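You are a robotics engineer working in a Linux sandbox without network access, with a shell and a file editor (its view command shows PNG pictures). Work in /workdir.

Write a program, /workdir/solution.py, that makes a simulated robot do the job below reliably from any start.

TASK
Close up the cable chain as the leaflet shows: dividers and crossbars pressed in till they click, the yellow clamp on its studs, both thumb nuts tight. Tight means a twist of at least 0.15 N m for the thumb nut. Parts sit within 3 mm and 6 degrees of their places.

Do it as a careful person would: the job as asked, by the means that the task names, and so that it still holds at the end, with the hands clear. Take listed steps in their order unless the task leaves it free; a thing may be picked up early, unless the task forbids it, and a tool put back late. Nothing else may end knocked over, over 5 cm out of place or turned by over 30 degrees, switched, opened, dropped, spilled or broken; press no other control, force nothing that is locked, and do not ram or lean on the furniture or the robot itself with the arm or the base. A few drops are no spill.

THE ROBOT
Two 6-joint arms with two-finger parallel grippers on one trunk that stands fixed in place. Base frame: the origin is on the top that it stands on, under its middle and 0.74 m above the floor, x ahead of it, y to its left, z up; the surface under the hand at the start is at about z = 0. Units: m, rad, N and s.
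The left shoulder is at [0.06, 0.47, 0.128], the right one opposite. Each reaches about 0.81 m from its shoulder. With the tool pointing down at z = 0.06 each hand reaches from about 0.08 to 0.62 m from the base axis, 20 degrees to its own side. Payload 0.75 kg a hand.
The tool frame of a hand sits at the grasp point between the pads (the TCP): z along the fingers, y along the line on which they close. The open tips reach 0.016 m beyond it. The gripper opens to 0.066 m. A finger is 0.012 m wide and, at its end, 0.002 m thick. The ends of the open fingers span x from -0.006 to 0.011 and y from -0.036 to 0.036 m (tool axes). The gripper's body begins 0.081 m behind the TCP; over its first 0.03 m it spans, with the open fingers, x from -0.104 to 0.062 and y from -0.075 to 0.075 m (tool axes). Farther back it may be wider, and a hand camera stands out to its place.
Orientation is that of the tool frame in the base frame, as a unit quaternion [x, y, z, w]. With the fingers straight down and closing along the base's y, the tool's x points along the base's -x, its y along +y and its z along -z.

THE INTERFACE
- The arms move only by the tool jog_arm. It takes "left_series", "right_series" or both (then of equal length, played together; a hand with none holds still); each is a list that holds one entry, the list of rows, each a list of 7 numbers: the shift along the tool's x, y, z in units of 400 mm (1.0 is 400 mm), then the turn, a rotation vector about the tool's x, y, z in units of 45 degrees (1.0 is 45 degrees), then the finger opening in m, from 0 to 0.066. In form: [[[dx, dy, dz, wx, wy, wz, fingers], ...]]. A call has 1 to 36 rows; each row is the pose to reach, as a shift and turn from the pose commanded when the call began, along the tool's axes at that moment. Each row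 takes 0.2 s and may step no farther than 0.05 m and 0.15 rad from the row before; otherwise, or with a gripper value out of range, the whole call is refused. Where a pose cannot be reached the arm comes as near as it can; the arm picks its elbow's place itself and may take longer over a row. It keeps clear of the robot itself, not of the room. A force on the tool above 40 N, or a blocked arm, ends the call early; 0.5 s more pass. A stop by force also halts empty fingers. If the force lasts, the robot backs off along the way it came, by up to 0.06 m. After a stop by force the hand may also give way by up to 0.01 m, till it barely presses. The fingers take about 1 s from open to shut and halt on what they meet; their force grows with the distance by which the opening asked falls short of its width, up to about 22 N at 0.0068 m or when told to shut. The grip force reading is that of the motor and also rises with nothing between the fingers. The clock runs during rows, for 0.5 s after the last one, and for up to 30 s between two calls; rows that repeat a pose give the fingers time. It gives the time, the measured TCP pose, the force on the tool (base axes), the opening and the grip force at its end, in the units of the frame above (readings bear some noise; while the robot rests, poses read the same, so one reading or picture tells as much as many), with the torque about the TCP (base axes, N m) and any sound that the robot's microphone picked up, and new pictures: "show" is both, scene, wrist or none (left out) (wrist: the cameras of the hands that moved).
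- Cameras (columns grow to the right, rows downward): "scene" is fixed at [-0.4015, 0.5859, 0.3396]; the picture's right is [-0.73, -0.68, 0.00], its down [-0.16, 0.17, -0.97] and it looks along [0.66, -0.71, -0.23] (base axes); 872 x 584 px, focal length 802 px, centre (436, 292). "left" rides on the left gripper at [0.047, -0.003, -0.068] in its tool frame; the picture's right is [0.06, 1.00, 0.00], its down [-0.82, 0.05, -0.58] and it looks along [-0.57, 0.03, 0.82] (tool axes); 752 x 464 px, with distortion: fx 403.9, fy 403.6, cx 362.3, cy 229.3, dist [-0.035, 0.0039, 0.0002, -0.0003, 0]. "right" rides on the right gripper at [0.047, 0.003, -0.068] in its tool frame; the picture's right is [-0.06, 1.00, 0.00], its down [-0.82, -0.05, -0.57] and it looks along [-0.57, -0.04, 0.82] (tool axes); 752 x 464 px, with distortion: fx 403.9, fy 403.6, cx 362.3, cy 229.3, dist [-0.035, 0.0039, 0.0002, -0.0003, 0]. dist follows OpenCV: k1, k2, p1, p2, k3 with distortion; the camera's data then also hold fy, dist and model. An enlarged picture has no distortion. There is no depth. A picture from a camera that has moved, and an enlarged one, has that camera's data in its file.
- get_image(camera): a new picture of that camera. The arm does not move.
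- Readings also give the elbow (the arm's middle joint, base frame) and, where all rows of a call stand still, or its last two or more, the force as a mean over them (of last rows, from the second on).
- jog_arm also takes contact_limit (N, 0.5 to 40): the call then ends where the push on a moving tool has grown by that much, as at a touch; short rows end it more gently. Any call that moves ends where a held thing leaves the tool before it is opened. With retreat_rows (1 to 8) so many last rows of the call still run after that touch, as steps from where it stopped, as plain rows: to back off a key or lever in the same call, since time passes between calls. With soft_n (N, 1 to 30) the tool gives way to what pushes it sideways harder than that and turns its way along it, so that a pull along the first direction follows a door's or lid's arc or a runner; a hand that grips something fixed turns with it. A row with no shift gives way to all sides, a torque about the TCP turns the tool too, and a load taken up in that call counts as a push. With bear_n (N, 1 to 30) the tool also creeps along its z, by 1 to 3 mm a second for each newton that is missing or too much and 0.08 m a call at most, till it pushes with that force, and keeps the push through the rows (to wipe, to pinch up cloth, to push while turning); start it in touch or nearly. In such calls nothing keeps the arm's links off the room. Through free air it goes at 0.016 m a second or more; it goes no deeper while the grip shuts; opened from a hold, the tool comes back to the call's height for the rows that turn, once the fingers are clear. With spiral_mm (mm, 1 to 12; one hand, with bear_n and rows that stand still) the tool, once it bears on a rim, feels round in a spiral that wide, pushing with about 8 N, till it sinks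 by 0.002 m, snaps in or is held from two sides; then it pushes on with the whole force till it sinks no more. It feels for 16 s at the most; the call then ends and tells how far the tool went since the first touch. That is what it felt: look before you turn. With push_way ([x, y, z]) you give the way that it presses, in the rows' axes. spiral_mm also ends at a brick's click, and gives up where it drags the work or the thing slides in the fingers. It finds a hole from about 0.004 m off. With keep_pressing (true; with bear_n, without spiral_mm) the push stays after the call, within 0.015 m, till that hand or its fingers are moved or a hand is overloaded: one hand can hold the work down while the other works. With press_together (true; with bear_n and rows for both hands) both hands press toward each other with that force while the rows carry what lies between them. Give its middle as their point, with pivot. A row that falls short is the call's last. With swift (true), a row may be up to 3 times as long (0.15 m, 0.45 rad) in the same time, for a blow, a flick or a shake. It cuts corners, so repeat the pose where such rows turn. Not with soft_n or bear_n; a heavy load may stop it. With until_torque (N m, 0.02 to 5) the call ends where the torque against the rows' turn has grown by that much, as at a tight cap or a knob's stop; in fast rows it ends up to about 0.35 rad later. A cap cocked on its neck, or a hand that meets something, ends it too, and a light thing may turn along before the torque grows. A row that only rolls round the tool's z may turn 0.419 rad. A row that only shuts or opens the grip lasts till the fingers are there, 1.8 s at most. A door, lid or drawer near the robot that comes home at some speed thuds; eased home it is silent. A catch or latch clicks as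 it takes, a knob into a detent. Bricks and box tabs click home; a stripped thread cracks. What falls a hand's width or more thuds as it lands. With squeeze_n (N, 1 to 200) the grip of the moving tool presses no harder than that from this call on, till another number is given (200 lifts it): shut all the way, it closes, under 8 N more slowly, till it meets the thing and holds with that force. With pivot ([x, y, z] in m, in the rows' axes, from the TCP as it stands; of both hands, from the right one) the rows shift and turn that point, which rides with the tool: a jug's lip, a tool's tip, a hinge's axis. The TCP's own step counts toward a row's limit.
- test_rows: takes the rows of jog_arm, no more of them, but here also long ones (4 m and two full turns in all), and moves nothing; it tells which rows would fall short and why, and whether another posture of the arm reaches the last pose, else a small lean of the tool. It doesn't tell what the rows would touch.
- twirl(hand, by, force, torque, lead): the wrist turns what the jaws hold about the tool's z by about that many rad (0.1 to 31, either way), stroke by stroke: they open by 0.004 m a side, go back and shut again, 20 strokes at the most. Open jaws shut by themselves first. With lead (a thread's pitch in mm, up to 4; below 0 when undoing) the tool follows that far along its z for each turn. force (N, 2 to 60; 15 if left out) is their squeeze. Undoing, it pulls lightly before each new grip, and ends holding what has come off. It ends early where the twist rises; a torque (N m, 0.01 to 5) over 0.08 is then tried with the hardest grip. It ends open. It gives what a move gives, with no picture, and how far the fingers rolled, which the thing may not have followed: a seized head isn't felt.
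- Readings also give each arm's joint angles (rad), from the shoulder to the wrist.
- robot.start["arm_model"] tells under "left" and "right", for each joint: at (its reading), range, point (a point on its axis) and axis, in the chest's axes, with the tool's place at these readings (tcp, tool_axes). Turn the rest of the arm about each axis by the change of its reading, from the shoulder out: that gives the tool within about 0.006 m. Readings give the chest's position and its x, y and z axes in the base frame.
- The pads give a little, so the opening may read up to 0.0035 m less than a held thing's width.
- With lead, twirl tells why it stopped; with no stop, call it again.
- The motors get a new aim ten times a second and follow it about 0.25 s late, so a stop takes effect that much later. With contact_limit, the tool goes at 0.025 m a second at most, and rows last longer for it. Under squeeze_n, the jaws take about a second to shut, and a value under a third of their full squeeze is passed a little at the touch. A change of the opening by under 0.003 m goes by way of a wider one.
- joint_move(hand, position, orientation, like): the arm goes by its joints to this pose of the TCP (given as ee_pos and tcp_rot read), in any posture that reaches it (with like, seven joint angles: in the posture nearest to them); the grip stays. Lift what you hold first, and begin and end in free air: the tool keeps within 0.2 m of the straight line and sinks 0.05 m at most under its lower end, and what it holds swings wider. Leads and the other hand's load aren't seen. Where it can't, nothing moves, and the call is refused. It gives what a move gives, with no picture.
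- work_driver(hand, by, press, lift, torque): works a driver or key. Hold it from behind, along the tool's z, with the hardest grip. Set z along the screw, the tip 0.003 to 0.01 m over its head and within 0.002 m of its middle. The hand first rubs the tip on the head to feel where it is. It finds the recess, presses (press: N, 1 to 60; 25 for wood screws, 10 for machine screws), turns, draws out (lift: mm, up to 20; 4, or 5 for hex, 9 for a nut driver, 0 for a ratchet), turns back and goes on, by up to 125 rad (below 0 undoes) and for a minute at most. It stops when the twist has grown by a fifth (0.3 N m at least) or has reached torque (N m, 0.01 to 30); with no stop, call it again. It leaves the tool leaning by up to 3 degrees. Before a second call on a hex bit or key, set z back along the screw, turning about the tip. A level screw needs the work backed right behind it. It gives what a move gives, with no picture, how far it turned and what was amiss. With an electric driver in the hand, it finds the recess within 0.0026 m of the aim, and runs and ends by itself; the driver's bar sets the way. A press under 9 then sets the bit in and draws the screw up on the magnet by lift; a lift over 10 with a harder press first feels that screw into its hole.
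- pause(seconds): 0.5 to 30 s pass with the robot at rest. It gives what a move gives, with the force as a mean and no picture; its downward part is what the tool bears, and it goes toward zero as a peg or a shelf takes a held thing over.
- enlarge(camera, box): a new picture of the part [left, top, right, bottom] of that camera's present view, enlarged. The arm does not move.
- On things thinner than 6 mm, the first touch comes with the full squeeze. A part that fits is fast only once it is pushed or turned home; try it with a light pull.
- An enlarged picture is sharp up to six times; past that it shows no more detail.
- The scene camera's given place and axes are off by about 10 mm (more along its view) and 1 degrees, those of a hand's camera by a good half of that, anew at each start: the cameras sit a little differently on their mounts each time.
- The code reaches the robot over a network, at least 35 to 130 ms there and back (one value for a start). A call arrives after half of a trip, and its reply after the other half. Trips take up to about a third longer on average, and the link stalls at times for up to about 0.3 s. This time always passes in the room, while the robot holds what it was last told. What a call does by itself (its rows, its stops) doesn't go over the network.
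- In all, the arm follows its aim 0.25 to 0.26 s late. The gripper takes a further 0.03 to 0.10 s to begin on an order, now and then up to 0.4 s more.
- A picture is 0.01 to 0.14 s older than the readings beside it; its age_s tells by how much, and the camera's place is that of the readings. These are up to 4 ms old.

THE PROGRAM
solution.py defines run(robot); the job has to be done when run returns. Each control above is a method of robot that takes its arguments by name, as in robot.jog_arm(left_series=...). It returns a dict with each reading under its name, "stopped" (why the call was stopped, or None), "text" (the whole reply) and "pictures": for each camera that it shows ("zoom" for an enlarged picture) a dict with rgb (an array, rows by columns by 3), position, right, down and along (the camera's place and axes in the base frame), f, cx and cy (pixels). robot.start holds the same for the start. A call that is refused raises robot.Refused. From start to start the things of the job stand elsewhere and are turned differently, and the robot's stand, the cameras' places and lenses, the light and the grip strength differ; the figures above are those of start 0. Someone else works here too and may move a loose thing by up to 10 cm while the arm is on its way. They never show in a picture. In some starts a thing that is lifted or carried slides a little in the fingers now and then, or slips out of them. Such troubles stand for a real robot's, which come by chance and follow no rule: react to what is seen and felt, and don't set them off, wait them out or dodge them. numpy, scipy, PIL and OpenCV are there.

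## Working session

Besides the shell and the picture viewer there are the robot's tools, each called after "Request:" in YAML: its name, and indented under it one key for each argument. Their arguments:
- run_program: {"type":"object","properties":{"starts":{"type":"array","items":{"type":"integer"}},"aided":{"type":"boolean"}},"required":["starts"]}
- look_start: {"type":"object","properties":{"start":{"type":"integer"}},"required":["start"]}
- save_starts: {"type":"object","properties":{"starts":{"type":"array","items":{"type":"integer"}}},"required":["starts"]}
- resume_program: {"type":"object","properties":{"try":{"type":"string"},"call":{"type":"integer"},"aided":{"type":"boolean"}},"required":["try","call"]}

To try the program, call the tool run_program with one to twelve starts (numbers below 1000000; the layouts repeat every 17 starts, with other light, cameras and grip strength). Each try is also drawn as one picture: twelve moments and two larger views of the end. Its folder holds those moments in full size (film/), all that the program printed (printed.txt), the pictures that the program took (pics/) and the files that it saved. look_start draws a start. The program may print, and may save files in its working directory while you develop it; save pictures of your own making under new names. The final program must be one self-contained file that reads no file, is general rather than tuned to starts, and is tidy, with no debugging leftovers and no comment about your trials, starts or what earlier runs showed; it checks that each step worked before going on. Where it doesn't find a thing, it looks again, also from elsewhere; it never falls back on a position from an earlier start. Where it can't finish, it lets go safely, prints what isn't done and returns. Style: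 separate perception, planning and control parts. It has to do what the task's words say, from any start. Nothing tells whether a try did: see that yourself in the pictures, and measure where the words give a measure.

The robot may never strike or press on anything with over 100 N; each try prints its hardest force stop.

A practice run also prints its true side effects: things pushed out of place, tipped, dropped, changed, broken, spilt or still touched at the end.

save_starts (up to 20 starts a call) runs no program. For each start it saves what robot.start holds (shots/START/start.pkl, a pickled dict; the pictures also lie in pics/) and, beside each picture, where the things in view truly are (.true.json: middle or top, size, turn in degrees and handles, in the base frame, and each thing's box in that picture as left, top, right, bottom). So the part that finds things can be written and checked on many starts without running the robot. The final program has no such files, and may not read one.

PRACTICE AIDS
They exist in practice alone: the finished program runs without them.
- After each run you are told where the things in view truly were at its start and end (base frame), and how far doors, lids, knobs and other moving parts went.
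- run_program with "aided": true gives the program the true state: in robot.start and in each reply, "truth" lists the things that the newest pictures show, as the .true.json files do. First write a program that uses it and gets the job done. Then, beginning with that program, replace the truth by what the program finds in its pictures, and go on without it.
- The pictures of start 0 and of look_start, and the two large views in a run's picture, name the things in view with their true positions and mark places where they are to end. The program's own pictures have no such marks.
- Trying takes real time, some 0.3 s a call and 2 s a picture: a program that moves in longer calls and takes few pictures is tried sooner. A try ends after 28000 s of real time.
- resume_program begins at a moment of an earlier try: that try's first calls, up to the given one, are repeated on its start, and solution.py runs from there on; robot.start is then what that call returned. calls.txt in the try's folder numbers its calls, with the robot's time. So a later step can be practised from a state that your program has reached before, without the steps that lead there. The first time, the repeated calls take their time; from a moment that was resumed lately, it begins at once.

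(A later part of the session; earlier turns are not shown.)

View /tmp/m.png

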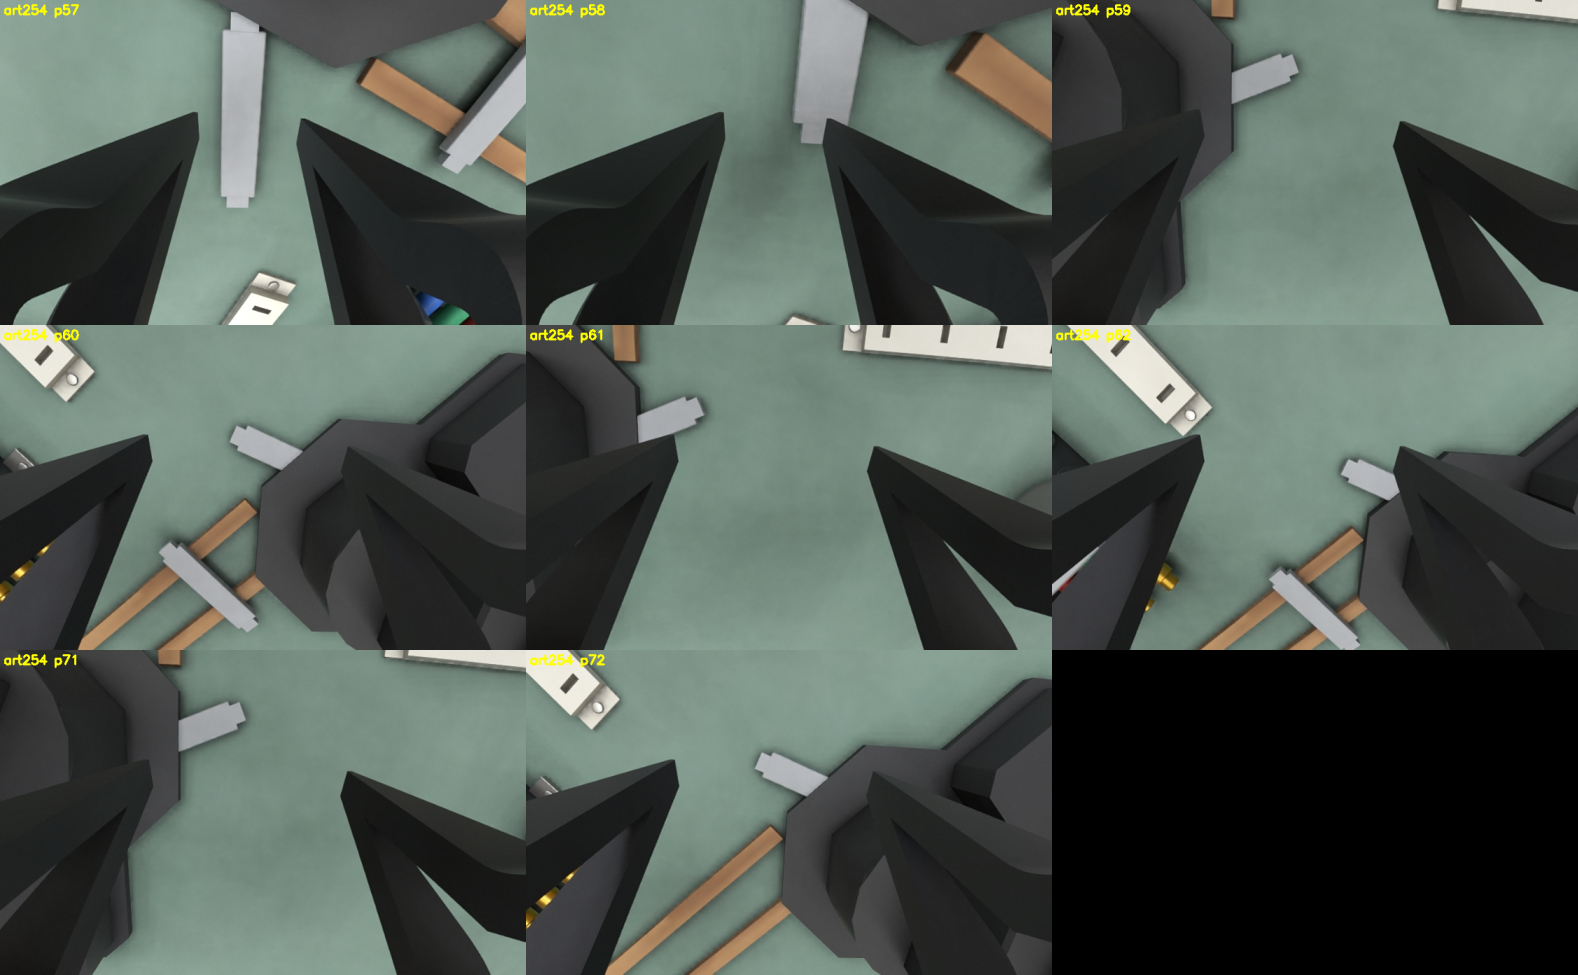

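```bash
cd /workdir/dev; cat src/f_find.py src/g_bench.py
```

```text
# ======================================================================================
# Perception: the hand cameras, and finding things by their colours
# ======================================================================================

# A colour's warmth, greenness and lightness, taken from its logarithm and counted from the
# table's, hardly depend on light and camera. A tone is a range for each of the three.
TONE_AXES = np.array([[1, 0, -1], [-0.5, 1, -0.5], LUMINANCE]).T
TONES = {
    'table': ((-0.12, 0.1), (-0.05, 0.08), (-0.7, 0.4)),
    'grey': ((-0.05, 0.12), (-0.22, -0.06), (0.05, 1.0)),
    'dark': ((-0.06, 0.14), (-0.22, -0.06), (-1.6, -0.12)),
    'yellow': ((0.45, 3.0), (0.07, 1.0), (-0.9, 1.0)),
    'orange': ((0.65, 3.0), (-0.33, 0.05), (-1.0, 0.3)),
    'red': ((0.6, 3.0), (-1.5, -0.35), (-1.4, 0.3)),
    'green': ((-1.0, -0.15), (0.2, 1.0), (-1.0, 0.4)),
    'blue': ((-2.0, -0.45), (-0.4, 0.05), (-1.2, 0.3)),
}

# A chart is a view of the table from straight above, with rows along x and columns along y.
CELL = 2.5 * MM
CHART = np.stack(np.meshgrid(np.arange(-0.5, 0.7, CELL), np.arange(-0.7, 0.7, CELL),
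                             indexing='ij'), -1)


def has_tone(colours, tone, margin=0.0):
    low, high = np.transpose(TONES[tone])
    return cv2.inRange(colours, low - margin, high + margin) > 0


class Pattern:
    """How a thing looks from above: rectangles (mm) that should or should not have a tone.

    Each patch is a tone, a weight and its rectangles. A perfect match scores 1.
    """

    def __init__(self, height, yaws, patches):
        self.height, self.yaws, self.patches = height * MM, yaws, patches
        self.tones = {tone for tone, _, _ in patches}
        farthest = max(np.hypot(*np.abs(area).max(1)) for _, _, areas in patches for area in areas)
        self.radius = int(np.ceil(farthest * MM / CELL))

    def stencils(self, yaw):
        steps = np.arange(-self.radius, self.radius + 1) * CELL / MM
        x, y = np.moveaxis(np.stack(np.meshgrid(steps, steps, indexing='ij'), -1)
                           @ turn(z=yaw)[:2, :2], -1, 0)
        stencils = {tone: np.zeros(x.shape, np.float32) for tone in self.tones}
        for tone, weight, areas in self.patches:
            inside = np.any([(x >= xs[0]) & (x <= xs[1]) & (y >= ys[0]) & (y <= ys[1])
                             for xs, ys in areas], 0)
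            stencils[tone] += weight * inside / inside.sum()
        return stencils

    def search(self, charts, least, most=8):
        """Scores and poses on the table of the best matches in charts of each tone."""
        rows, columns = np.nonzero(np.any([chart != 0 for chart in charts.values()], 0))
        if not len(rows):
            return []
        window = np.s_[rows.min():rows.max() + 1, columns.min():columns.max() + 1]
        scores = np.array([sum(cv2.filter2D(charts[tone][window], -1, stencil,
                                            borderType=cv2.BORDER_CONSTANT)
                               for tone, stencil in self.stencils(yaw).items())
                           for yaw in self.yaws])
        best, places, matches = scores.max(0), CHART[window], []
        while best.max() > least and len(matches) < most:
            cell = np.unravel_index(best.argmax(), best.shape)
            placed = shift(*places[cell]) @ turn(z=self.yaws[scores[:, cell[0], cell[1]].argmax()])
            matches.append((best[cell], placed))
            offsets = np.abs((places - places[cell]) @ placed[:2, :2])
            best[np.all(offsets < (0.018, self.radius * CELL), -1)] = -1
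        return matches


def blob_pattern(tone, width, length, height):
    """The pattern of a plain rectangle that stands out from what is around it."""
    x, y, yaws = width / 2, length / 2, range(-90, 90, 10) if width != length else [0]
    rim = [((s * (x + 9) - 3, s * (x + 9) + 3), (-y, y)) for s in (-1, 1)]
    ends = [((-x, x), (s * (y + 9) - 4, s * (y + 9) + 4)) for s in (-1, 1)]
    return Pattern(height, yaws, [(tone, 0.65, [((2 - x, x - 2), (2 - y, y - 2))]),
                                  (tone, -0.25, rim), (tone, -0.1, ends)])


HOSES = (('blue', -34), ('green', 0), ('red', 34))
STATION_PATTERN = Pattern(20, range(-30, 31, 2), [
    *((tone, 0.2, [(around(x, 12), (-250, 200))]) for tone, x in HOSES),
    *((tone, -0.07, [(around(x, 12), y) for y in ((-310, -255), (205, 260))]) for tone, x in HOSES),
    ('yellow', 0.19, [(around(x, 12), y) for _, x in HOSES for y in ((-272, -252), (202, 222))])])
LEAFLET_PATTERN = Pattern(0, range(-20, 21, 2), [
    ('table', 0.35, [((-20, -2), (-210, 210))]), ('table', -0.45, [((2, 40), (-208, 208))]),
    ('table', 0.2, [((0, 60), y) for y in ((-240, -213), (213, 240))])])


ORIENTATIONS = Rotation.random(2500, random_state=0).as_matrix()
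BEARINGS = np.array([turn(z=yaw)[:2, 0] for yaw in range(0, 360, 20)])
BLURRED_RIM = 0.004


def poses_filling(rays, model):
    """Poses in the camera frame at which a model's outline about fills a bundle of rays.

    There is one for each orientation, and those that fill it best come first.
    """
    sight = unit(rays.mean(0))
    across = np.linalg.svd(sight[None])[2][1:]
    ways = BEARINGS @ across
    extents = (rays @ ways.T / (rays @ sight)[:, None]).max(0) + BLURRED_RIM
    reaches = (ways @ ORIENTATIONS @ model.corners.T).max(2)
    terms = np.c_[-BEARINGS, extents]
    places = reaches @ np.linalg.pinv(terms).T
    misfits = np.linalg.norm(reaches - places @ terms.T, axis=1) / places[:, 2]
    for k in np.argsort(misfits):
        placed = shift(*places[k] @ np.vstack([across, sight]))
        placed[:3, :3] = ORIENTATIONS[k]
        yield placed


class Eye:
    """A hand's camera. `mount` is the hand's pose in the camera frame."""

    def __init__(self, arm):
        self.arm = arm
        stated = Picture(arm.robot.start['pictures'][arm.side]).stated
        self.mount = inverse(stated) @ arm.kinematics.forward(arm.joints)[0]

    def shoot(self):
        side = self.arm.side
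        return View(self, Picture(self.arm.robot.get_image(camera=side)['pictures'][side]))

    def find_mount(self, views):
        """Measure the mount by the outline of the fingers. Tells whether they were recognised."""
        offsets = np.vstack([np.zeros(3), np.eye(3), -np.eye(3)]) * 7 * MM
        best = max((fit_edges(view.picture, fingers_model(view.gap), self.mount,
                              [8 * MM] * 3 + [0.006] * 3, reaches=(30, 12, 5, 3), spacing=3,
                              ground=self.mount @ shift(z=0.2) @ turn(x=180),
                              start=shift(*offset) @ self.mount)
                    for view in views for offset in offsets), key=lambda fit: fit.count)
        if best.support > 0.5:
            self.mount = best.placed
        return best.support > 0.5


class View:
    """A hand camera's picture. Its poses are in the station's frame as that is known by now.

    `known` is a list of the things known to be there, as pairs of model and pose.
    """

    def __init__(self, eye, picture):
        self.eye, self.picture = eye, picture
        self.joints, self.gap = eye.arm.joints, eye.arm.gap

    @property
    def hand(self):
        return self.eye.arm.hand_at(self.joints)

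    @property
    def ground(self):
        """The station's pose in the camera frame."""
        return self.eye.mount @ inverse(self.hand)

    def before_camera(self, known):
        ground = self.ground
        return ([(fingers_model(self.gap), self.eye.mount)]
                + [(model, ground @ placed) for model, placed in known])

    def fit(self, model, guess, slack, known, start=None, **options):
        """Fit a model to the picture, beginning at `start` or else at the guess."""
        ground = self.ground
        fit = fit_edges(self.picture, model, ground @ guess, slack, self.before_camera(known),
                        None if model is STATION else ground,
                        start=None if start is None else ground @ start, **options)
        return Fit(inverse(ground) @ fit.placed, fit.support, fit.count, fit.doubt)


class Tones:
    """The tones seen in a view, beside those to be expected from what is known."""

    STEP = 2.0

    def __init__(self, view, known):
        picture, self.ground = view.picture, view.ground
        shape = (int(picture.height / self.STEP), int(picture.width / self.STEP))
        self.lens = np.eye(3)
        self.lens[:2] = np.c_[np.diag(picture.focal), picture.centre] / self.STEP
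        rays = np.stack([*np.indices(shape)[::-1], np.ones(shape)], -1) @ np.linalg.inv(self.lens).T
        self.rays, hits = rays, Hits(rays.reshape(-1, 3), view.before_camera(known), self.ground)
        descent = rays @ self.ground[:3, 2]
        self.heights = inverse(self.ground)[2, 3] + descent * hits.depth.reshape(shape)
        mottled = np.isin(hits.material, (MATERIAL['paper'], MATERIAL['unknown']))
        blind = (((hits.thing == 0) | mottled).reshape(shape)
                 | (descent > -0.42 * np.linalg.norm(rays, axis=-1)))
        self.clear = cv2.dilate(blind.astype(np.uint8), np.ones((5, 5))) == 0
        seen = np.log(picture.colours(picture.project(rays)) + 12) @ TONE_AXES
        bare = seen[self.clear & (hits.thing == -1).reshape(shape)]
        table = PALETTE[MATERIAL['table']] @ TONE_AXES
        self.expected = (hits.expected() @ TONE_AXES - table).reshape(seen.shape)
        for spread in ((0.9, 0.11, 1.2), (0.15, 0.05, 0.6), (0.08, 0.04, 0.4)):
            alike = bare[np.all(np.abs(bare - table) < spread, 1)]
            table = np.median(alike, 0) if len(alike) > 50 else table
        self.seen = seen - table

    def unexplained(self, tone):
        """The pixels that show a tone although nothing known there has it."""
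        explained = has_tone(self.expected, tone, 0.06) & (self.heights > 0.5 * MM)
        return self.clear & has_tone(self.seen, tone) & ~explained

    def blobs(self, tone):
        """The rays through each of the largest patches of unexplained pixels."""
        mask = self.unexplained(tone).astype(np.uint8)
        mask = cv2.morphologyEx(mask, cv2.MORPH_OPEN, np.ones((3, 3)))
        labels = cv2.connectedComponents(cv2.dilate(mask, np.ones((7, 7))))[1] * mask
        sizes = np.bincount(labels[labels > 0])
        return [self.rays[labels == label] for label in np.argsort(-sizes)[:3] if sizes[label] > 50]

    def chart(self, tone, height):
        """Where a tone shows at a height: 1 if nothing known explains it, -1 where it is plainly
        absent, and 0 where that cannot be told."""
        absent = self.clear & ~has_tone(self.seen, tone) & (self.heights < 0.012)
        votes = 1.0 * self.unexplained(tone) - absent
        cells = np.array([[0, CELL, CHART[0, 0, 0]], [CELL, 0, CHART[0, 0, 1]],
                          [0, 0, height], [0, 0, 1]])
        return cv2.warpPerspective(
            votes.astype(np.float32), self.lens @ self.ground[:3] @ cells, CHART.shape[1::-1],
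            flags=cv2.INTER_LINEAR | cv2.WARP_INVERSE_MAP)

    def charts(self, pattern):
        return {tone: self.chart(tone, pattern.height) for tone in pattern.tones}


# ======================================================================================
# Perception: what lies where on the bench
# ======================================================================================

class Kind:
    """A kind of loose part. Sizes are given in mm, angles in degrees.

    spans     how wide it is between the fingers along each of its axes
    symmetry  a turn about its z after which it looks the same
    rests     the ways in which it lies, each its pose over a level surface and its pattern, if any
    holds     places for the fingertips in its frame with the hand's heading, the best one first
    tilted    more holds, each with a lean of the hand, for a part that has fallen over
    flank     where along and how deep a long part is held to hand it over and so turn it upright
    touch     the height over its seat at which it first touches; at `engaged` it has gone in
    radius    how far from its middle it has to fit
    slack     how far from where it was last seen it is looked for
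    """

    def __init__(self, name, model, spans, symmetry, rests, holds, touch, engaged, radius, slack,
                 tilted=(), flank=None):
        self.name, self.model, self.symmetry = name, model, symmetry
        self.rests, self.holds, self.tilted, self.flank = rests, holds, tilted, flank
        (self.tone,) = rests[0][1].tones
        self.spans, self.radius = np.multiply(spans, MM), radius * MM
        self.touch, self.engaged = touch * MM, engaged * MM
        self.slack = np.r_[np.multiply(slack[:3], MM), np.radians(slack[3:])]

    def width(self, grip):
        """How wide the part is between the fingers when it has this pose in the hand."""
        return self.spans[np.argmax(np.abs(grip[1, :3]))]

    def alike(self, a, b, distance, angle):
        """Whether two poses of such a part differ by less than a distance and an angle."""
        between = inverse(a) @ b
        yaw = wrap(heading(between), self.symmetry) * (self.symmetry > 90)
        return np.linalg.norm(between[:3, 3]) < distance and np.hypot(yaw, tilt(between)) < angle


DIVIDERS = Kind(
    'divider', DIVIDER, spans=(26, 4, 44), symmetry=180,
    rests=[*((shift(0, s * 2 * MM, 2 * MM) @ turn(x=s * 90), blob_pattern('orange', 26, 40, 4))
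             for s in (1, -1)),
           *((shift(z=13 * MM) @ turn(x=s * 90) @ turn(z=90), None) for s in (1, -1))],
    holds=[(0, 0, 2, 0)],
    tilted=[(0, 1.7, 8, 90, 52), (0, 1, 8, 90, 35), (0, 0, 8, 90, 70), (0, -1.3, 3, 90, 90),
            *((s * 3, 0, z, 0, s * lean)
              for z, lean in ((7, 50), (3, 90), (-4, 130)) for s in (1, -1))],
    touch=7, engaged=4, radius=7, slack=(2, 3, 1.2, 3, 3, 5))
CROSSBARS = Kind(
    'crossbar', CROSSBAR, spans=(21.8, 114, 7.4), symmetry=180,
    rests=[(shift(z=4 * MM), blob_pattern('grey', 22, 110, 11)),
           (shift(z=11 * MM) @ turn(y=90), blob_pattern('grey', 10, 104, 16))],
    holds=[(0, 24, -5, -90), *((0, y, -3, -90) for y in (6, 40, -40))], flank=(34, -3),
    touch=7.8, engaged=3, radius=53, slack=(10, 10, 6, 6, 6, 10))
CLAMPS = Kind(
    'clamp', CLAMP, spans=(24, 144, 18), symmetry=180,
    rests=[(shift(z=z * MM) @ turn(y=roll), blob_pattern('yellow', width, 144, z + 6))
           for roll, width, z in ((0, 24, 9), (180, 24, 9), (90, 18, 12), (-90, 18, 12))],
    holds=[(0, y, -3, 90) for y in (-28, -8, -44)], flank=(49, -3),
    touch=32, engaged=28.5, radius=58, slack=(10, 10, 3, 2, 2, 10))
NUTS = Kind(
    'thumb nut', NUT, spans=(23.3, 23.3, 16), symmetry=15,
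    rests=[(shift(z=8 * MM), blob_pattern('dark', 23, 23, 12)),
           *((shift(0, s * 2.5 * MM, 12 * MM) @ turn(x=s * 90), blob_pattern('dark', 23, 14, 16))
             for s in (1, -1)),
           (shift(z=8 * MM) @ turn(x=180), blob_pattern('yellow', 17, 17, 15))],
    holds=[(-2.5, 0, z, 0) for z in (-2, 2)],
    tilted=[(-3, 0, 0, 0, 48), (-4, 0, 2.5, 0, 90), (1.6, 0, 4.2, 0, -138), (0, 0, 6, 0, 180)],
    touch=14, engaged=10.5, radius=3, slack=(10, 10, 3, 3, 3, 30))

FALLEN_SLACK = np.r_[[7 * MM] * 3, np.radians([10] * 3)]
CLICKING = (DIVIDERS, CROSSBARS)
MOST_LIFTS = 3

# Where the parts belong, in the order of the leaflet's steps.
SEATS = {
    DIVIDERS: [shift(x * MM, y * MM, 0.023) @ turn(z=90) for x, y in SLOTS],
    CROSSBARS: [shift(0, y * MM, 0.050) @ turn(z=90) for y in OPEN_LINKS],
    CLAMPS: [shift(0, STUDS[0][1] * MM, 0.025) @ turn(z=90)],
    NUTS: [shift(x * MM, y * MM, 0.042) for x, y in STUDS],
}
RACK_SEATS = [shift(RACK_X * MM, y * MM, 0.026) for y in RACK_PLACES]
LEVELS = (0.0, 0.011, 0.024, 0.054)    # table, rack, hoses and chain walls
STRAYS = [np.eye(4), shift(x=0.006), shift(x=-0.006), shift(y=0.006), shift(y=-0.006),
          shift(z=0.008)]


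class Part:
    """A part with its pose, and the hand's poses at which it could not be taken.

    A part is `stuck` if it sits in the mouth of a seat but pressing has not brought it home, and
    `astray` if it has been lost and found again, so that it may lie upside down.
    """

    def __init__(self, kind, placed, astray=False):
        self.kind, self.placed, self.astray = kind, placed, astray
        self.failed_holds, self.stuck = [], False

    @property
    def corners(self):
        return carry(self.placed, self.kind.model.corners)

    @property
    def top(self):
        return self.corners[:, 2].max()

    @property
    def bottom(self):
        return self.corners[:, 2].min()

    @property
    def slack(self):
        return self.kind.slack if tilt(self.placed) < 30 else FALLEN_SLACK


class Bench:
    """What is known about the things on the bench, in the station's frame."""

    def __init__(self, calibration):
        self.calibration = calibration
        self.loose, self.fitted = [], []
        self.leaflet = None
        self.last_lost, self.unsought = {}, set()
        self.failed_lifts = []

    def of(self, kind):
        return [part for part in self.loose if part.kind is kind]

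    def movable(self, kind):
        """The loose parts of a kind, but for one that has stayed behind at lift after lift."""
        return [part for part in self.of(kind) if MOST_LIFTS > sum(
            np.linalg.norm(place - part.placed[:3, 3]) < 4 * MM for place in self.failed_lifts)]

    def known(self, without=()):
        """All known things as pairs of model and pose."""
        things = [(STATION, np.eye(4)), (BAR_RESTS, np.eye(4)),
                  (ROBOT, inverse(self.calibration.station))]
        things += [(LEAFLET, self.leaflet)] if self.leaflet is not None else []
        return things + [(part.kind.model, part.placed) for part in self.loose + self.fitted
                         if part not in without]

    def missing(self, kind):
        return len(SEATS[kind]) - sum(part.kind is kind for part in self.loose + self.fitted)

    def lose(self, part, place):
        """Note that a part has gone missing about a place."""
        if part in self.loose:
            self.loose.remove(part)
        self.last_lost[part.kind] = place
        self.unsought.add(part.kind)

    def within_reach(self, point):
        point = carry(self.calibration.station, point)
        return any(np.linalg.norm(point - arm.points[1]) < 0.7
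                   for arm in self.calibration.kinematics.values())

    def _fit_station(self, view, others, reaches, start=None, slack=(0.05,) * 3 + (0.15,) * 3):
        others = self.known()[1:] + others
        return view.fit(STATION, np.eye(4), slack, others, start, reaches=reaches)

    def _learn(self, view, fit):
        trusted = fit.support > 0.55 and fit.count > 120
        if trusted:
            self.calibration.learn(view.eye.arm.side, view.joints,
                                   inverse(view.hand) @ fit.placed, 4 * fit.doubt)
        return trusted

    def sight(self, view, others=()):
        """Improve the calibration with a view of the station. Tells whether it was recognised."""
        doubt = self.calibration.sighting_doubt(view.eye.arm.side, view.joints)
        return any(self._learn(view, self._fit_station(view, list(others), reaches, slack=slack))
                   for reaches, slack in (((12, 5, 3), doubt), ((30, 14, 6, 3), 4 * doubt)))

    def find_station(self, views):
        """Find the station in the views of one hand that is not calibrated yet."""
        matches = [(score, placed, view) for view in views for score, placed
                   in STATION_PATTERN.search(Tones(view, []).charts(STATION_PATTERN), 0.12, 1)]
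        matches.sort(key=lambda match: -match[0])
        fits = [(self._fit_station(view, [], (24, 12, 6, 3), placed @ shift(y=slip * MM)), view)
                for _, placed, view in matches[:2] for slip in (0, -PITCH, PITCH)]
        if not fits:
            return False
        fit, best = max(fits, key=lambda pair: pair[0].merit)
        if not self.calibration.last_joints:
            level = shift(*fit.placed[:2, 3]) @ turn(z=heading(fit.placed))
            self.calibration.first_guess, fit.placed = level, inverse(level) @ fit.placed
        if not self._learn(best, fit):
            return False
        for _, _, view in matches:
            if view is not best:
                self.sight(view)
        return True

    def find_leaflet(self, views):
        """The leaflet stands behind the chain, where the bare table is seen to end."""
        charts = np.array([Tones(view, self.known()).chart('table', 0) for view in views])
        bare = np.where(charts.max(0) > 0.5, 1, charts.min(0))
        bare[(CHART[..., 0] < 0.065) | (CHART[..., 0] > 0.25)] = 0
        for _, placed in LEAFLET_PATTERN.search({'table': bare}, 0.3, 1):
            self.leaflet = placed

    def fit(self, view, part, starts=(np.eye(4),), reaches=(10, 5, 3), slack=None, least=0.5):
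        """The best fit of a part about where it is thought to be, or None if it is not there.

        `starts` are changes of its pose to begin from, tried until one fits well.
        """
        fits = []
        for start in starts:
            fits.append(view.fit(part.kind.model, part.placed @ start,
                                 part.slack if slack is None else slack, self.known([part]),
                                 reaches=reaches, spacing=2.5))
            if fits[-1].support > 0.78 and fits[-1].count > 40:
                break
        return max((fit for fit in fits if fit.support > least and fit.count > 15), default=None,
                   key=lambda fit: fit.support + 0.06 * (fit is fits[0]))

    def find_again(self, view, part, reaches):
        """Bring a part's pose up to date. If it is not there any more, look for it in the view."""
        fit = self.fit(view, part, STRAYS, reaches)
        if fit is None:
            self.lose(part, part.placed[:3, 3])
            self.discover([view], part.kind, anyhow=True)
            raise Mishap(f'a {part.kind.name} is not where it was')
        part.placed = fit.placed

    def _sighted(self, kind, placed, views):
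        """The surest fit of such a part among some views, with its view, or None."""
        fits = [(fit, view) for view in views if (fit := self.fit(view, Part(kind, placed)))]
        return min(fits, key=lambda pair: np.trace(pair[0].doubt[:3, :3]) / pair[0].support ** 4,
                   default=None)

    def _is_new(self, kind, placed, view):
        """Whether a sighting is neither a fitted part nor in line with a known loose one."""
        place = placed[:3, 3]
        line = unit(place - inverse(view.ground)[:3, 3])
        offsets = [np.cross(part.placed[:3, 3] - place, line) for part in self.of(kind)]
        offsets += [part.placed[:3, 3] - place for part in self.fitted if part.kind is kind]
        return all(np.linalg.norm(offset) > 0.016 for offset in offsets)

    def find_dividers(self, views):
        """Add the dividers that stand in the rack or in the chain."""
        lost = DIVIDERS in self.last_lost
        for placed in RACK_SEATS + SEATS[DIVIDERS] * lost:
            fit, _ = self._sighted(DIVIDERS, placed, views) or (None, None)
            if fit and fit.support > 0.75 * lost:
                seen = fit.placed
                if all(apart(part.placed, seen)[0] > 0.016 for part in self.loose + self.fitted):
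                    upright = DIVIDERS.alike(seen, placed, 4 * MM, 8)
                    self.loose.append(Part(DIVIDERS, placed if upright else seen))

    def _sightings(self, views, tones, kind, rest, pattern, level):
        """Fits, with their views, where a pattern suggests a part lying in a way and at a level."""
        (tone,) = pattern.tones
        charts = np.array([each.chart(tone, pattern.height + level) for each in tones])
        for _, placed in pattern.search({tone: np.clip(charts.sum(0), -1, 1)}, 0.55):
            near = np.linalg.norm(CHART - placed[:2, 3], axis=-1) < kind.radius + 0.01
            shown = np.maximum(charts[:, near], 0).sum(1)
            clearest = [views[k] for k in np.argsort(-shown)[:3] if shown[k] > 0]
            if self.within_reach(placed[:3, 3]):
                if sighting := self._sighted(kind, shift(z=level) @ placed @ rest, clearest):
                    yield sighting

    def _room(self, model, placed):
        """How far a thing at this pose would be from the table and from all that is known."""
        points = carry(placed, model.surface)
        return min(clearance(points, self.known(), 0.02), points[:, 2].min())

    def _drawn_out(self, model, placed, eye):
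        """A pose moved toward the eye until the thing no longer reaches into what is known."""
        nearer = unit(eye - placed[:3, 3])
        for _ in range(4):
            placed = shift(*nearer * max(0.0, -self._room(model, placed) - MM)) @ placed
        return placed

    def _tumbled(self, view, tones, kind):
        """Fits, with their view, of parts that lie in any way behind patches of their tone."""
        camera = inverse(view.ground)
        for rays in tones.blobs(kind.tone):
            guesses, fits = [], []
            for placed in poses_filling(rays, kind.model):
                if not any(kind.alike(placed, other, NEVER, 22) for other in guesses):
                    guesses.append(placed)
                if len(guesses) == 36:
                    break
            for placed in camera @ guesses:
                part = Part(kind, self._drawn_out(kind.model, placed, camera[:3, 3]))
                fit = self.fit(view, part, reaches=(14, 7, 3), slack=FALLEN_SLACK, least=0.7)
                if fit and fit.merit > 25 and abs(self._room(kind.model, fit.placed)) < 3.5 * MM:
                    fits.append(fit)
            if fits:
                yield max(fits, key=lambda fit: fit.merit), view

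    def discover(self, views, kind, anyhow=False):
        """Add the new parts of a kind that the views show standing on the table or in the rack.

        With `anyhow` they may also have fallen over or lie on top of other things.
        """
        if kind is DIVIDERS:
            self.find_dividers(views[-1::-3])
        tones = [Tones(view, self.known()) for view in views]
        sightings = [sighting for rest, pattern in kind.rests
                     if pattern and (anyhow or tilt(rest) < 1)
                     for level in (LEVELS if anyhow else LEVELS[:1])
                     for sighting in self._sightings(views, tones, kind, rest, pattern, level)]
        if anyhow and not any(fit.support > 0.8 for fit, _ in sightings):
            sightings += self._tumbled(views[-1], tones[-1], kind)
        for fit, view in sorted(sightings, key=lambda sighting: -sighting[0].support):
            credible = fit.support > 0.68 or tilt(fit.placed) < 30
            if credible and self._is_new(kind, fit.placed, view):
                flip = turn(y=180 * (kind is CROSSBARS and tilt(fit.placed) > 110))
                self.loose.append(Part(kind, fit.placed @ flip, anyhow))
```

```bash
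cd /workdir/dev; cat src/h_plan.py; cat res.py; cat t32.py; cat rp.py | head -60
```

```text
# ======================================================================================
# Planning: grips, routes and viewpoints
# ======================================================================================

LEAN_COSTS = {0: 0.0, -10: 0.6, 10: 0.7, -20: 1.6, 20: 1.9, -30: 4.0, 30: 4.0}
MARGIN_COSTS = {6 * MM: 0.0, 3 * MM: 1.0, 1 * MM: 2.5}
STEEPEST_LEAN = 56
RELAY_COST = 2.5
DRAG_LENGTH = 0.025
RELEASE_MARGINS = (9 * MM, 6.5 * MM, 4.3 * MM)
TRAVEL_HEIGHT = 0.095
LANE_X = -0.08
NUT_FACET = np.pi / 6
STRAIGHT_ELBOW = 0.25
MEETING_POINT = (0.25, 0.0, 0.2)    # in the base frame

# Points on the gripper's body and camera, with some room to spare.
BODY = np.vstack([box('unknown', (-108, 66), (-78, 78), (-200, -79)).surface(20 * MM),
                  box('unknown', (25, 75), (-25, 25), (-80, -55)).surface(12 * MM)])


@functools.cache
def hull(opening):
    """Points on the outside of the hand at an opening in m."""
    side = opening / 2 / MM + 32
    fingers = np.vstack([s.surface(3 * MM) for s in fingers_model(opening).solids[::2]])
    carriers = box('unknown', (-28, 22), (-side, side), (-80, -41)).surface(12 * MM)
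    return np.vstack([fingers, carriers, BODY])


def downward(x, y, z, yaw, lean=0.0):
    """The hand with its fingertips at a point, leaning about the line on which they close."""
    return shift(x, y, z) @ turn(z=yaw) @ DOWN @ turn(y=lean) @ shift(*-FINGERTIP)


def raised(hand, height):
    """The hand moved up until its fingertips are at least at a height."""
    return shift(z=max(0.0, height - carry(hand, FINGERTIP)[2])) @ hand


def grips_of(kind, tilted):
    """The poses that a part may have in the hand, with their costs, the cheapest first."""
    holds = [(0.9 * rank + cost, (*hold, lean))
             for rank, hold in enumerate(kind.holds) for lean, cost in LEAN_COSTS.items()]
    holds += [(8 + 0.3 * rank, hold) for rank, hold in enumerate(kind.tilted) if tilted]
    return [(cost, inverse(downward(x * MM, y * MM, z * MM, yaw, lean)))
            for cost, (x, y, z, yaw, lean) in sorted(holds)]


def flank_grips(kind):
    """The same for taking a long part near an end when it lies on its side or upside down."""
    y, z = np.multiply(kind.flank, MM)
    return [(cost, inverse(turn(y=roll) @ downward(0, s * y, z, 90, lean)))
            for lean, cost in LEAN_COSTS.items() for s in (1, -1) for roll in (90, -90, 180)]


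def turns_of(kind):
    return [turn(z=angle) for angle in range(0, 360, kind.symmetry)]


def cheapest(options, otherwise=None):
    """The option whose first entry is the least."""
    return min(options, key=lambda option: option[0], default=otherwise)


def overlap(part, hand):
    """How far below a part's top the lowest corner of the fingertips lies."""
    return part.top - carry(hand, FINGERTIP)[2] + 5 * MM * abs(hand[2, 0])


class Transfer:
    """How an arm is to take a part and where it is to put it.

    `grip` is the part's pose in the hand once it is `turned` into a pose that looks the same.
    """

    def __init__(self, cost, arm, part, grip, turned, margin, goal):
        self.cost, self.arm, self.part, self.grip = cost, arm, part, grip
        self.turned, self.margin, self.goal = turned, margin, goal
        self.width, self.final = part.kind.width(grip), True

    @property
    def grasp(self):
        return self.part.placed @ self.turned @ inverse(self.grip)


class Planner:
    """Chooses arms, grips and ways by what they cost in reach and in room for the hand."""

    def __init__(self, bench, arms):
        self.bench, self.arms = bench, arms

    @staticmethod
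    def strain(arm, hand):
        """What it costs an arm to work at a pose and just above it."""
        if tilt(hand @ DOWN) > STEEPEST_LEAN:
            return NEVER
        cost = 0.0
        for height in (0.025, 0.0):
            joints = arm.posture(shift(z=height) @ hand)
            if joints is None or joints[2] < STRAIGHT_ELBOW:
                return NEVER
            cost = max(cost, 10 * max(0.0, 0.6 - joints[2]) + 5 * max(0.0, abs(joints[5]) - 2.6)
                       + 3 * max(0.0, joints[2] - 2.45))
        return cost

    def crowding(self, hand, opening, without=(), wanted=4 * MM):
        """What it costs that the hand comes close to other things than the given parts.

        The fingertips may land on the table, and on the rests if those parts lie on them.
        """
        points = carry(hand, hull(opening))
        floor = min((part.bottom for part in without), default=0.0)
        things = [thing for thing in self.bench.known(without)
                  if thing[0] is not BAR_RESTS or floor < BAR_RESTS.high[2] / 2]
        room = clearance(points, things, wanted)
        blocked = room < -1.5 * MM or points[:, 2].min() < min(floor, 0.0) - 3 * MM
        return NEVER if blocked else 3 * (1 - room / wanted) ** 2

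    def release_opening(self, hand, part, width):
        """The widest opening that there is room for when a part is let go of."""
        openings = [width + 2 * margin for margin in RELEASE_MARGINS]
        return min(openings, key=lambda opening: self.crowding(hand, opening, [part], 1.5 * MM))

    def _taking(self, arm, grip, part, bound):
        """The cost, turn and finger margin of the best way to take a part with a grip.

        Beside a thin part the fingers have to stay close, to land on what it lies on.
        """
        best = bound, None, None
        for turned in turns_of(part.kind):
            hand = part.placed @ turned @ inverse(grip)
            cost = self.strain(arm, hand) + 0.1 * apart(hand, arm.hand)[1] / 180
            cost += 1.5 * sum(distance < 8 * MM and angle < 8
                              for distance, angle in (apart(hand, h) for h in part.failed_holds))
            option, thin = best, overlap(part, hand) <= 4.5 * MM
            for margin, narrowness in MARGIN_COSTS.items():
                if cost + narrowness < option[0] and (margin < 4 * MM or not thin):
                    crowding = self.crowding(hand, part.kind.width(grip) + 2 * margin, [part])
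                    option = cheapest([option, (cost + narrowness + crowding, turned, margin)])
            if option is not best and not arm.meets_itself(hand):
                best = option
        return best

    def putting(self, arm, grip, kind, places, parts=(), height=0.0):
        """The cost and pose of the best way to bring a part to one of some places with a grip.

        The camera should face the middle of the station, as that is what it steers by.
        """
        best, opening = (NEVER, None), kind.width(grip) + 2 * RELEASE_MARGINS[-1]
        for (rank, place), turned in itertools.product(enumerate(places), turns_of(kind)):
            hand = shift(z=height) @ place @ turned @ inverse(grip)
            cost = 0.3 * rank + 0.15 - 0.15 * unit(hand[:2, 3]) @ hand[:2, 0]
            if cost < best[0]:
                cost += self.strain(arm, hand)
            if cost < best[0]:
                cost += self.crowding(hand, opening, parts, 2 * MM)
                best = cheapest([best, (cost, place @ turned)])
        return best

    def transfer(self, parts, places, height=0.0, bound=NEVER, tilted=False):
        """The best way for one arm to bring one of the parts to one of the places, or None.

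        The part is let go of at `height` above that place.
        """
        best, kind = None, parts[0].kind
        for (grip_cost, grip), arm in itertools.product(grips_of(kind, tilted), self.arms):
            if grip_cost >= bound:
                break
            put_cost, goal = self.putting(arm, grip, kind, places, parts, height)
            for part in parts if goal is not None else ():
                cost = grip_cost + put_cost + apart(part.placed, goal)[0]
                if cost < bound:
                    take_cost, turned, margin = self._taking(arm, grip, part, bound - cost)
                    if turned is not None:
                        bound = cost + take_cost
                        best = Transfer(bound, arm, part, grip, turned, margin, goal)
        return best

    def spots(self, kind, rest=None):
        """Free places on the rack for a part, upright or lying, those best for both arms first."""
        if rest is None and kind is DIVIDERS:
            places = RACK_SEATS
        else:
            rest = turn(z=90 * (kind is CROSSBARS)) @ (kind.rests[0][0] if rest is None else rest)
            places = [shift(RACK_X * MM, y * MM, RACK_TOP * MM) @ rest for y in range(-88, 89, 44)]
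        others = [(part.kind.model, part.placed) for part in self.bench.loose]
        return sorted((place for place in places
                       if clearance(carry(place, kind.model.surface), others, 0.03) > 0.025),
                      key=lambda place: abs((self.bench.calibration.station @ place)[1, 3]))

    def set_aside(self, parts):
        """The best way to put one of the parts on the rack, as upright as can be, or None."""
        kind = parts[0].kind
        for rest in [None, *(rest for rest, _ in kind.rests if 45 < tilt(rest) < 135)]:
            if best := self.transfer(parts, self.spots(kind, rest), tilted=True):
                best.final = False
                return best
        return self.taking_overturned(parts)

    def taking_overturned(self, parts):
        """The best way to take a long part that does not lie upright, with no goal yet, or None."""
        best, kind = None, parts[0].kind
        for (grip_cost, grip), arm, part in itertools.product(
                flank_grips(kind) if kind.flank else (), self.arms, parts):
            bound = best.cost if best else NEVER
            cost, turned, margin = self._taking(arm, grip, part, bound - grip_cost)
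            if turned is not None:
                best = Transfer(grip_cost + cost, arm, part, grip, turned, margin, None)
                best.final = False
        return best

    def handover(self, giver, held, taker, kind):
        """For passing on a part with the pose `held` in the giver's hand: that hand's pose, the
        taker's pose relative to it, and the part's pose in the taker's hand."""
        meeting = inverse(self.bench.calibration.station) @ shift(*MEETING_POINT)
        grip, options = shift(z=-3 * MM) @ grips_of(kind, False)[0][1], []
        between = max((held @ turned @ inverse(grip) for turned in turns_of(kind)),
                      key=lambda between: np.linalg.norm(carry(between, FINGERTIP) - FINGERTIP))
        roll = tilt(between) / 2 * (-1 if giver.side == 'left' else 1)
        for yaw in (0, 180):
            hand = meeting @ turn(x=roll) @ downward(0, 0, 0, yaw)
            postures = giver.posture(hand), taker.posture(hand @ between)
            if tilt(hand @ between @ DOWN) < 115 and all(j is not None for j in postures):
                options.append((np.abs(postures)[:, 5].max(), hand))
        if not options:
            raise Mishap(f'the {kind.name} cannot be handed over')
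        return cheapest(options)[1], between, grip

    def delivery(self, parts, seat):
        """The next transfer on the way to a seat, straight there or to the rack first, or None."""
        kind = parts[0].kind
        height = kind.engaged if kind in (CLAMPS, NUTS) else 0.0
        best = self.transfer(parts, [seat], height)
        for spot in self.spots(kind)[:2]:
            bound = (best.cost if best else NEVER) - RELAY_COST
            onward = bound > 0 and self.transfer([Part(kind, spot)], [seat], height, bound)
            first = onward and self.transfer(parts, [spot], 0.0, bound - onward.cost)
            if first:
                best, first.final = first, False
                best.cost += onward.cost + RELAY_COST
        return best or self.set_aside(parts)

    def way_out(self, part):
        """The least shift along its length that draws a part from under the foot of an arm."""
        robot = [(ROBOT, inverse(self.bench.calibration.station))]
        points = carry(part.placed, part.kind.model.surface)
        ways = [s * length * MM * part.placed[:3, 1] * (1, 1, 0)
                for length in range(0, 45, 5) for s in (1, -1)]
        return max(ways, key=lambda way: clearance(points + way, robot, 9 * MM))

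    def in_the_way(self, kind, seat):
        """Loose parts of other kinds that filling a seat would shut in."""
        others = [part for other in SEATS if other is not kind
                  for part in self.bench.movable(other)]
        return [part for part in others if clearance(
            carry(part.placed, part.kind.model.surface), [(kind.model, seat)], 0.03) < 0.02]

    def touching(self, point, yaws, part, way=np.eye(4)):
        """The arm and pose with which shut fingertips best come down on a point of a part, and
        then go some way with it. None if there are none."""
        best = NEVER, None
        for (lean, cost), yaw, arm in itertools.product(LEAN_COSTS.items(), yaws, self.arms):
            hand = downward(*point, yaw, lean)
            cost += max(self.strain(arm, hand), self.strain(arm, way @ hand))
            cost += 0.3 * apart(hand, arm.hand)[1] / 180
            if cost < best[0]:
                cost += max(self.crowding(each, 0.0, [part]) for each in (hand, way @ hand))
                best = cheapest([best, (cost, (arm, hand))])
        return best[1]

    def freeing(self, part):
        """For dragging a hemmed-in part into the open: the arm, its pose, and the way to go."""
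        points = carry(part.placed, part.kind.model.surface)
        points, others = points[points[:, 2] > part.placed[2, 3]], self.bench.known([part])
        ways = DRAG_LENGTH * np.array([turn(z=yaw)[:3, 0] for yaw in range(0, 360, 30)])
        for way in sorted(ways, key=lambda way: -sum(clearance(points + share * way, others, 0.03)
                                                     for share in (0.3, 0.6, 1.0)))[:3]:
            top = (*part.placed[:2, 3], part.top)
            if touching := self.touching(top, range(0, 360, 45), part, shift(*way)):
                return *touching, shift(*way)
        raise Mishap(f'the {part.kind.name} is out of reach')

    def strokes(self, point):
        """For turning a nut with the fingertips at a point: the arm, its pose at the beginning
        of a stroke, and the longest stroke that keeps the hand clear of the leaflet."""
        def is_free(joints, hand):
            room = clearance(carry(hand, BODY), self.bench.known(), 0.01)
            return joints[2] > STRAIGHT_ELBOW and room > 2 * MM

        hands = [shift(*point) @ turn(z=yaw) @ DOWN @ shift(z=-FINGERTIP[2])
                 for yaw in range(0, 360, 15)]
        options = []
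        for arm in self.arms:
            postures = sorted(((joints, hand) for hand in hands
                               if (joints := arm.posture(hand)) is not None),
                              key=lambda posture: posture[0][5])
            for free, span in itertools.groupby(postures, lambda posture: is_free(*posture)):
                span = list(span)
                facets = min((len(span) - 1) // 2, 9)
                if free and facets:
                    joints, hand = span[(len(span) - 1 - 2 * facets) // 2]
                    stroke = facets * NUT_FACET
                    options.append((1 / stroke + max(0.0, 0.6 - joints[2]), arm, hand, stroke))
        if not options:
            raise Mishap('no arm can turn the nut')
        return cheapest(options)[1:]

    def lookout(self, point, preferred_yaw):
        """An arm and a pose from which its camera looks down on a point, or None."""
        options = []
        for arm, yaw, (lean, cost) in itertools.product(self.arms, range(0, 360, 45),
                                                        ((20, 0.0), (0, 0.5), (-20, 1.5))):
            hand = downward(0, 0, 0, yaw, lean)
            hand = shift(*(point - carry(hand, (-0.035, 0, 0.15)))) @ hand
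            cost += self.strain(arm, hand) + abs(wrap(yaw - preferred_yaw)) / 90
            if cost < NEVER and carry(hand, FINGERTIP)[2] > TRAVEL_HEIGHT:
                options.append((cost + self.crowding(hand, WIDE_OPEN, wanted=0.02), arm, hand))
        cost, arm, hand = cheapest(options, (NEVER, None, None))
        return (arm, hand) if cost < NEVER else None

    @staticmethod
    def drawn_in(arm, hand):
        """The pose itself or, if that is too far, the next one toward the shoulder."""
        inward = unit((arm.shoulder - hand[:3, 3]) * (1, 1, 0))
        for pull in np.arange(0, 0.25, 0.01):
            joints = arm.posture(shift(*inward * pull) @ hand)
            if joints is not None and joints[2] > STRAIGHT_ELBOW:
                return shift(*inward * pull) @ hand
        raise Mishap(f'{arm.side} arm finds no way')

    def tall_things(self):
        return [thing for thing in self.bench.known() if thing[0] in (ROBOT, LEAFLET)]

    def viewpoint(self, arm, hand, back):
        """A pose drawn back toward the camera's side as far as there is room, for a better view."""
        way = back * unit(hand[:3, 0] * (1, 1, 0))
        hands = [self.drawn_in(arm, shift(*share * way) @ hand) for share in (1, 0.5, 0)]
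        return max(hands, key=lambda hand: clearance(carry(hand, BODY), self.tall_things(), 5 * MM))

    def route(self, arm, goal):
        """Poses that lead up, over everything on the bench and down to a goal.

        Where the straight way passes the leaflet or the robot too closely, it takes a lane
        between the two.
        """
        ends = [self.drawn_in(arm, raised(hand, TRAVEL_HEIGHT)) for hand in (arm.hand, goal)]
        tall = self.tall_things()
        wanted = min(clearance(carry(hand, BODY), tall, 0.017) for hand in ends) - 2 * MM
        options = []
        for by_lane in ((), (0,), (1,), (0, 1)):
            try:
                way = [ends[0], *(self.drawn_in(arm, shift(LANE_X - ends[k][0, 3]) @ ends[k])
                                  for k in by_lane), ends[1]]
            except Mishap:
                continue
            postures = [arm.posture(hand) for hand in way]
            room = min(clearance(carry(arm.hand_at(joints), BODY), tall, 0.02)
                       for a, b in zip(postures, postures[1:]) for joints in arm.line(a, b, 0.03))
            options.append((-room, way))
            if room >= wanted:
                break
        way = [arm.hand, *cheapest(options)[1]]
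        return [hand for before, hand in zip(way, way[1:])
                if not any(np.allclose(hand, other, atol=MM) for other in (before, goal))] + [goal]
def resume(robot,run,call):
    import glob
    snaps=[s for s in pickle.load(open(glob.glob('/workdir/runs/'+run+'*')[0]+'/snaps.pkl','rb')) if s['call']<=call]
    st=pickle.load(open('/workdir/shots/0/start.pkl','rb'))
    now=robot.start
    robot.start={**st,**{k:v for k,v in now.items() if k!='pictures'}}
    job=Job(robot); restore(job,snaps[-1])
    for a in job.arms:
        a.read({**now,'heard':None}); a.opening=0.0 if now[a.side+'_finger_force']>5 else max(a.gap,0.0); a.anchor()
    return job
def true_of(robot,job,side,name):
    r=robot.get_image(camera=side)
    return [(carry(inverse(job.calibration.station),np.array(t['centre']))*1000,t['yaw'],t['tilt']) for t in r.get('truth',[]) if name in t['name']]
from rp import *
ims=[]
for a in sys.argv[1:]:
    name,p=a.split(':'); R=Run(name); w,v=R.view(int(p)); B=R.job.bench; B.sight(v,[(w.load.kind.model,v.hand@w.grip)] if w.load else [])
    if w.load: part=Part(w.load.kind,v.hand@w.grip)
    else: part=min(B.loose,key=lambda q:np.linalg.norm(q.placed[:3,3]-carry(v.hand,FINGERTIP)))
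    f=B.fit(v,part,STRAYS,(16,6,3)); P=f.placed if f else part.placed; print(a,tw(part.placed),f and (tw(f.placed),f.support,f.count))
    ims.append(overlay(v.picture,[(part.kind.model,v.ground@P)]+v.before_camera(B.known([part])),v.ground,scale=1))
cv2.imwrite('/tmp/m.png',montage(ims,2))
from lay import *
KINDS=list(SEATS)
class FR: pass
_src=open(D+'/spy.py').read(); exec(_src[_src.index('def restore'):_src.index('def keep')])
class Run:
    def __init__(s,name):
        s.dir=glob.glob('/workdir/runs/'+name+'*')[0]; s.n=int(s.dir.split('start')[-1])
        s.snaps=[x for x in pickle.load(open(s.dir+'/snaps.pkl','rb')) if x['tag']=='pic']
        fs=sorted(glob.glob(s.dir+'/pics/*.png')); s.files=fs[len(fs)-len(s.snaps):]
        R=FR(); R.start=pickle.load(open(f'/workdir/shots/{s.n%17}/start.pkl','rb')); s.job=Job(R)
    def view(s,p):
        """state just after picture p (1-based) was taken, and its view"""
        st=s.snaps[p-1]; restore(s.job,st); w=s.job.workers[s.job.arms[SIDES.index(st['side'])]]
        return w,View(w.eye,load(s.files[p-1]))
def crop(view,model,placed,known,size=170,scale=4,draw=True):
    g=view.ground; c=view.picture.project(carry(g@placed,np.zeros(3)))
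    im=overlay(view.picture,[(model,g@placed)]+view.before_camera(known),g,which=(0,) if draw else (),scale=scale)
    x0=int(np.clip(c[0]-size/2,0,752-size)); y0=int(np.clip(c[1]-size/2,0,464-size))
    return im[y0*scale:(y0+size)*scale,x0*scale:(x0+size)*scale]
```

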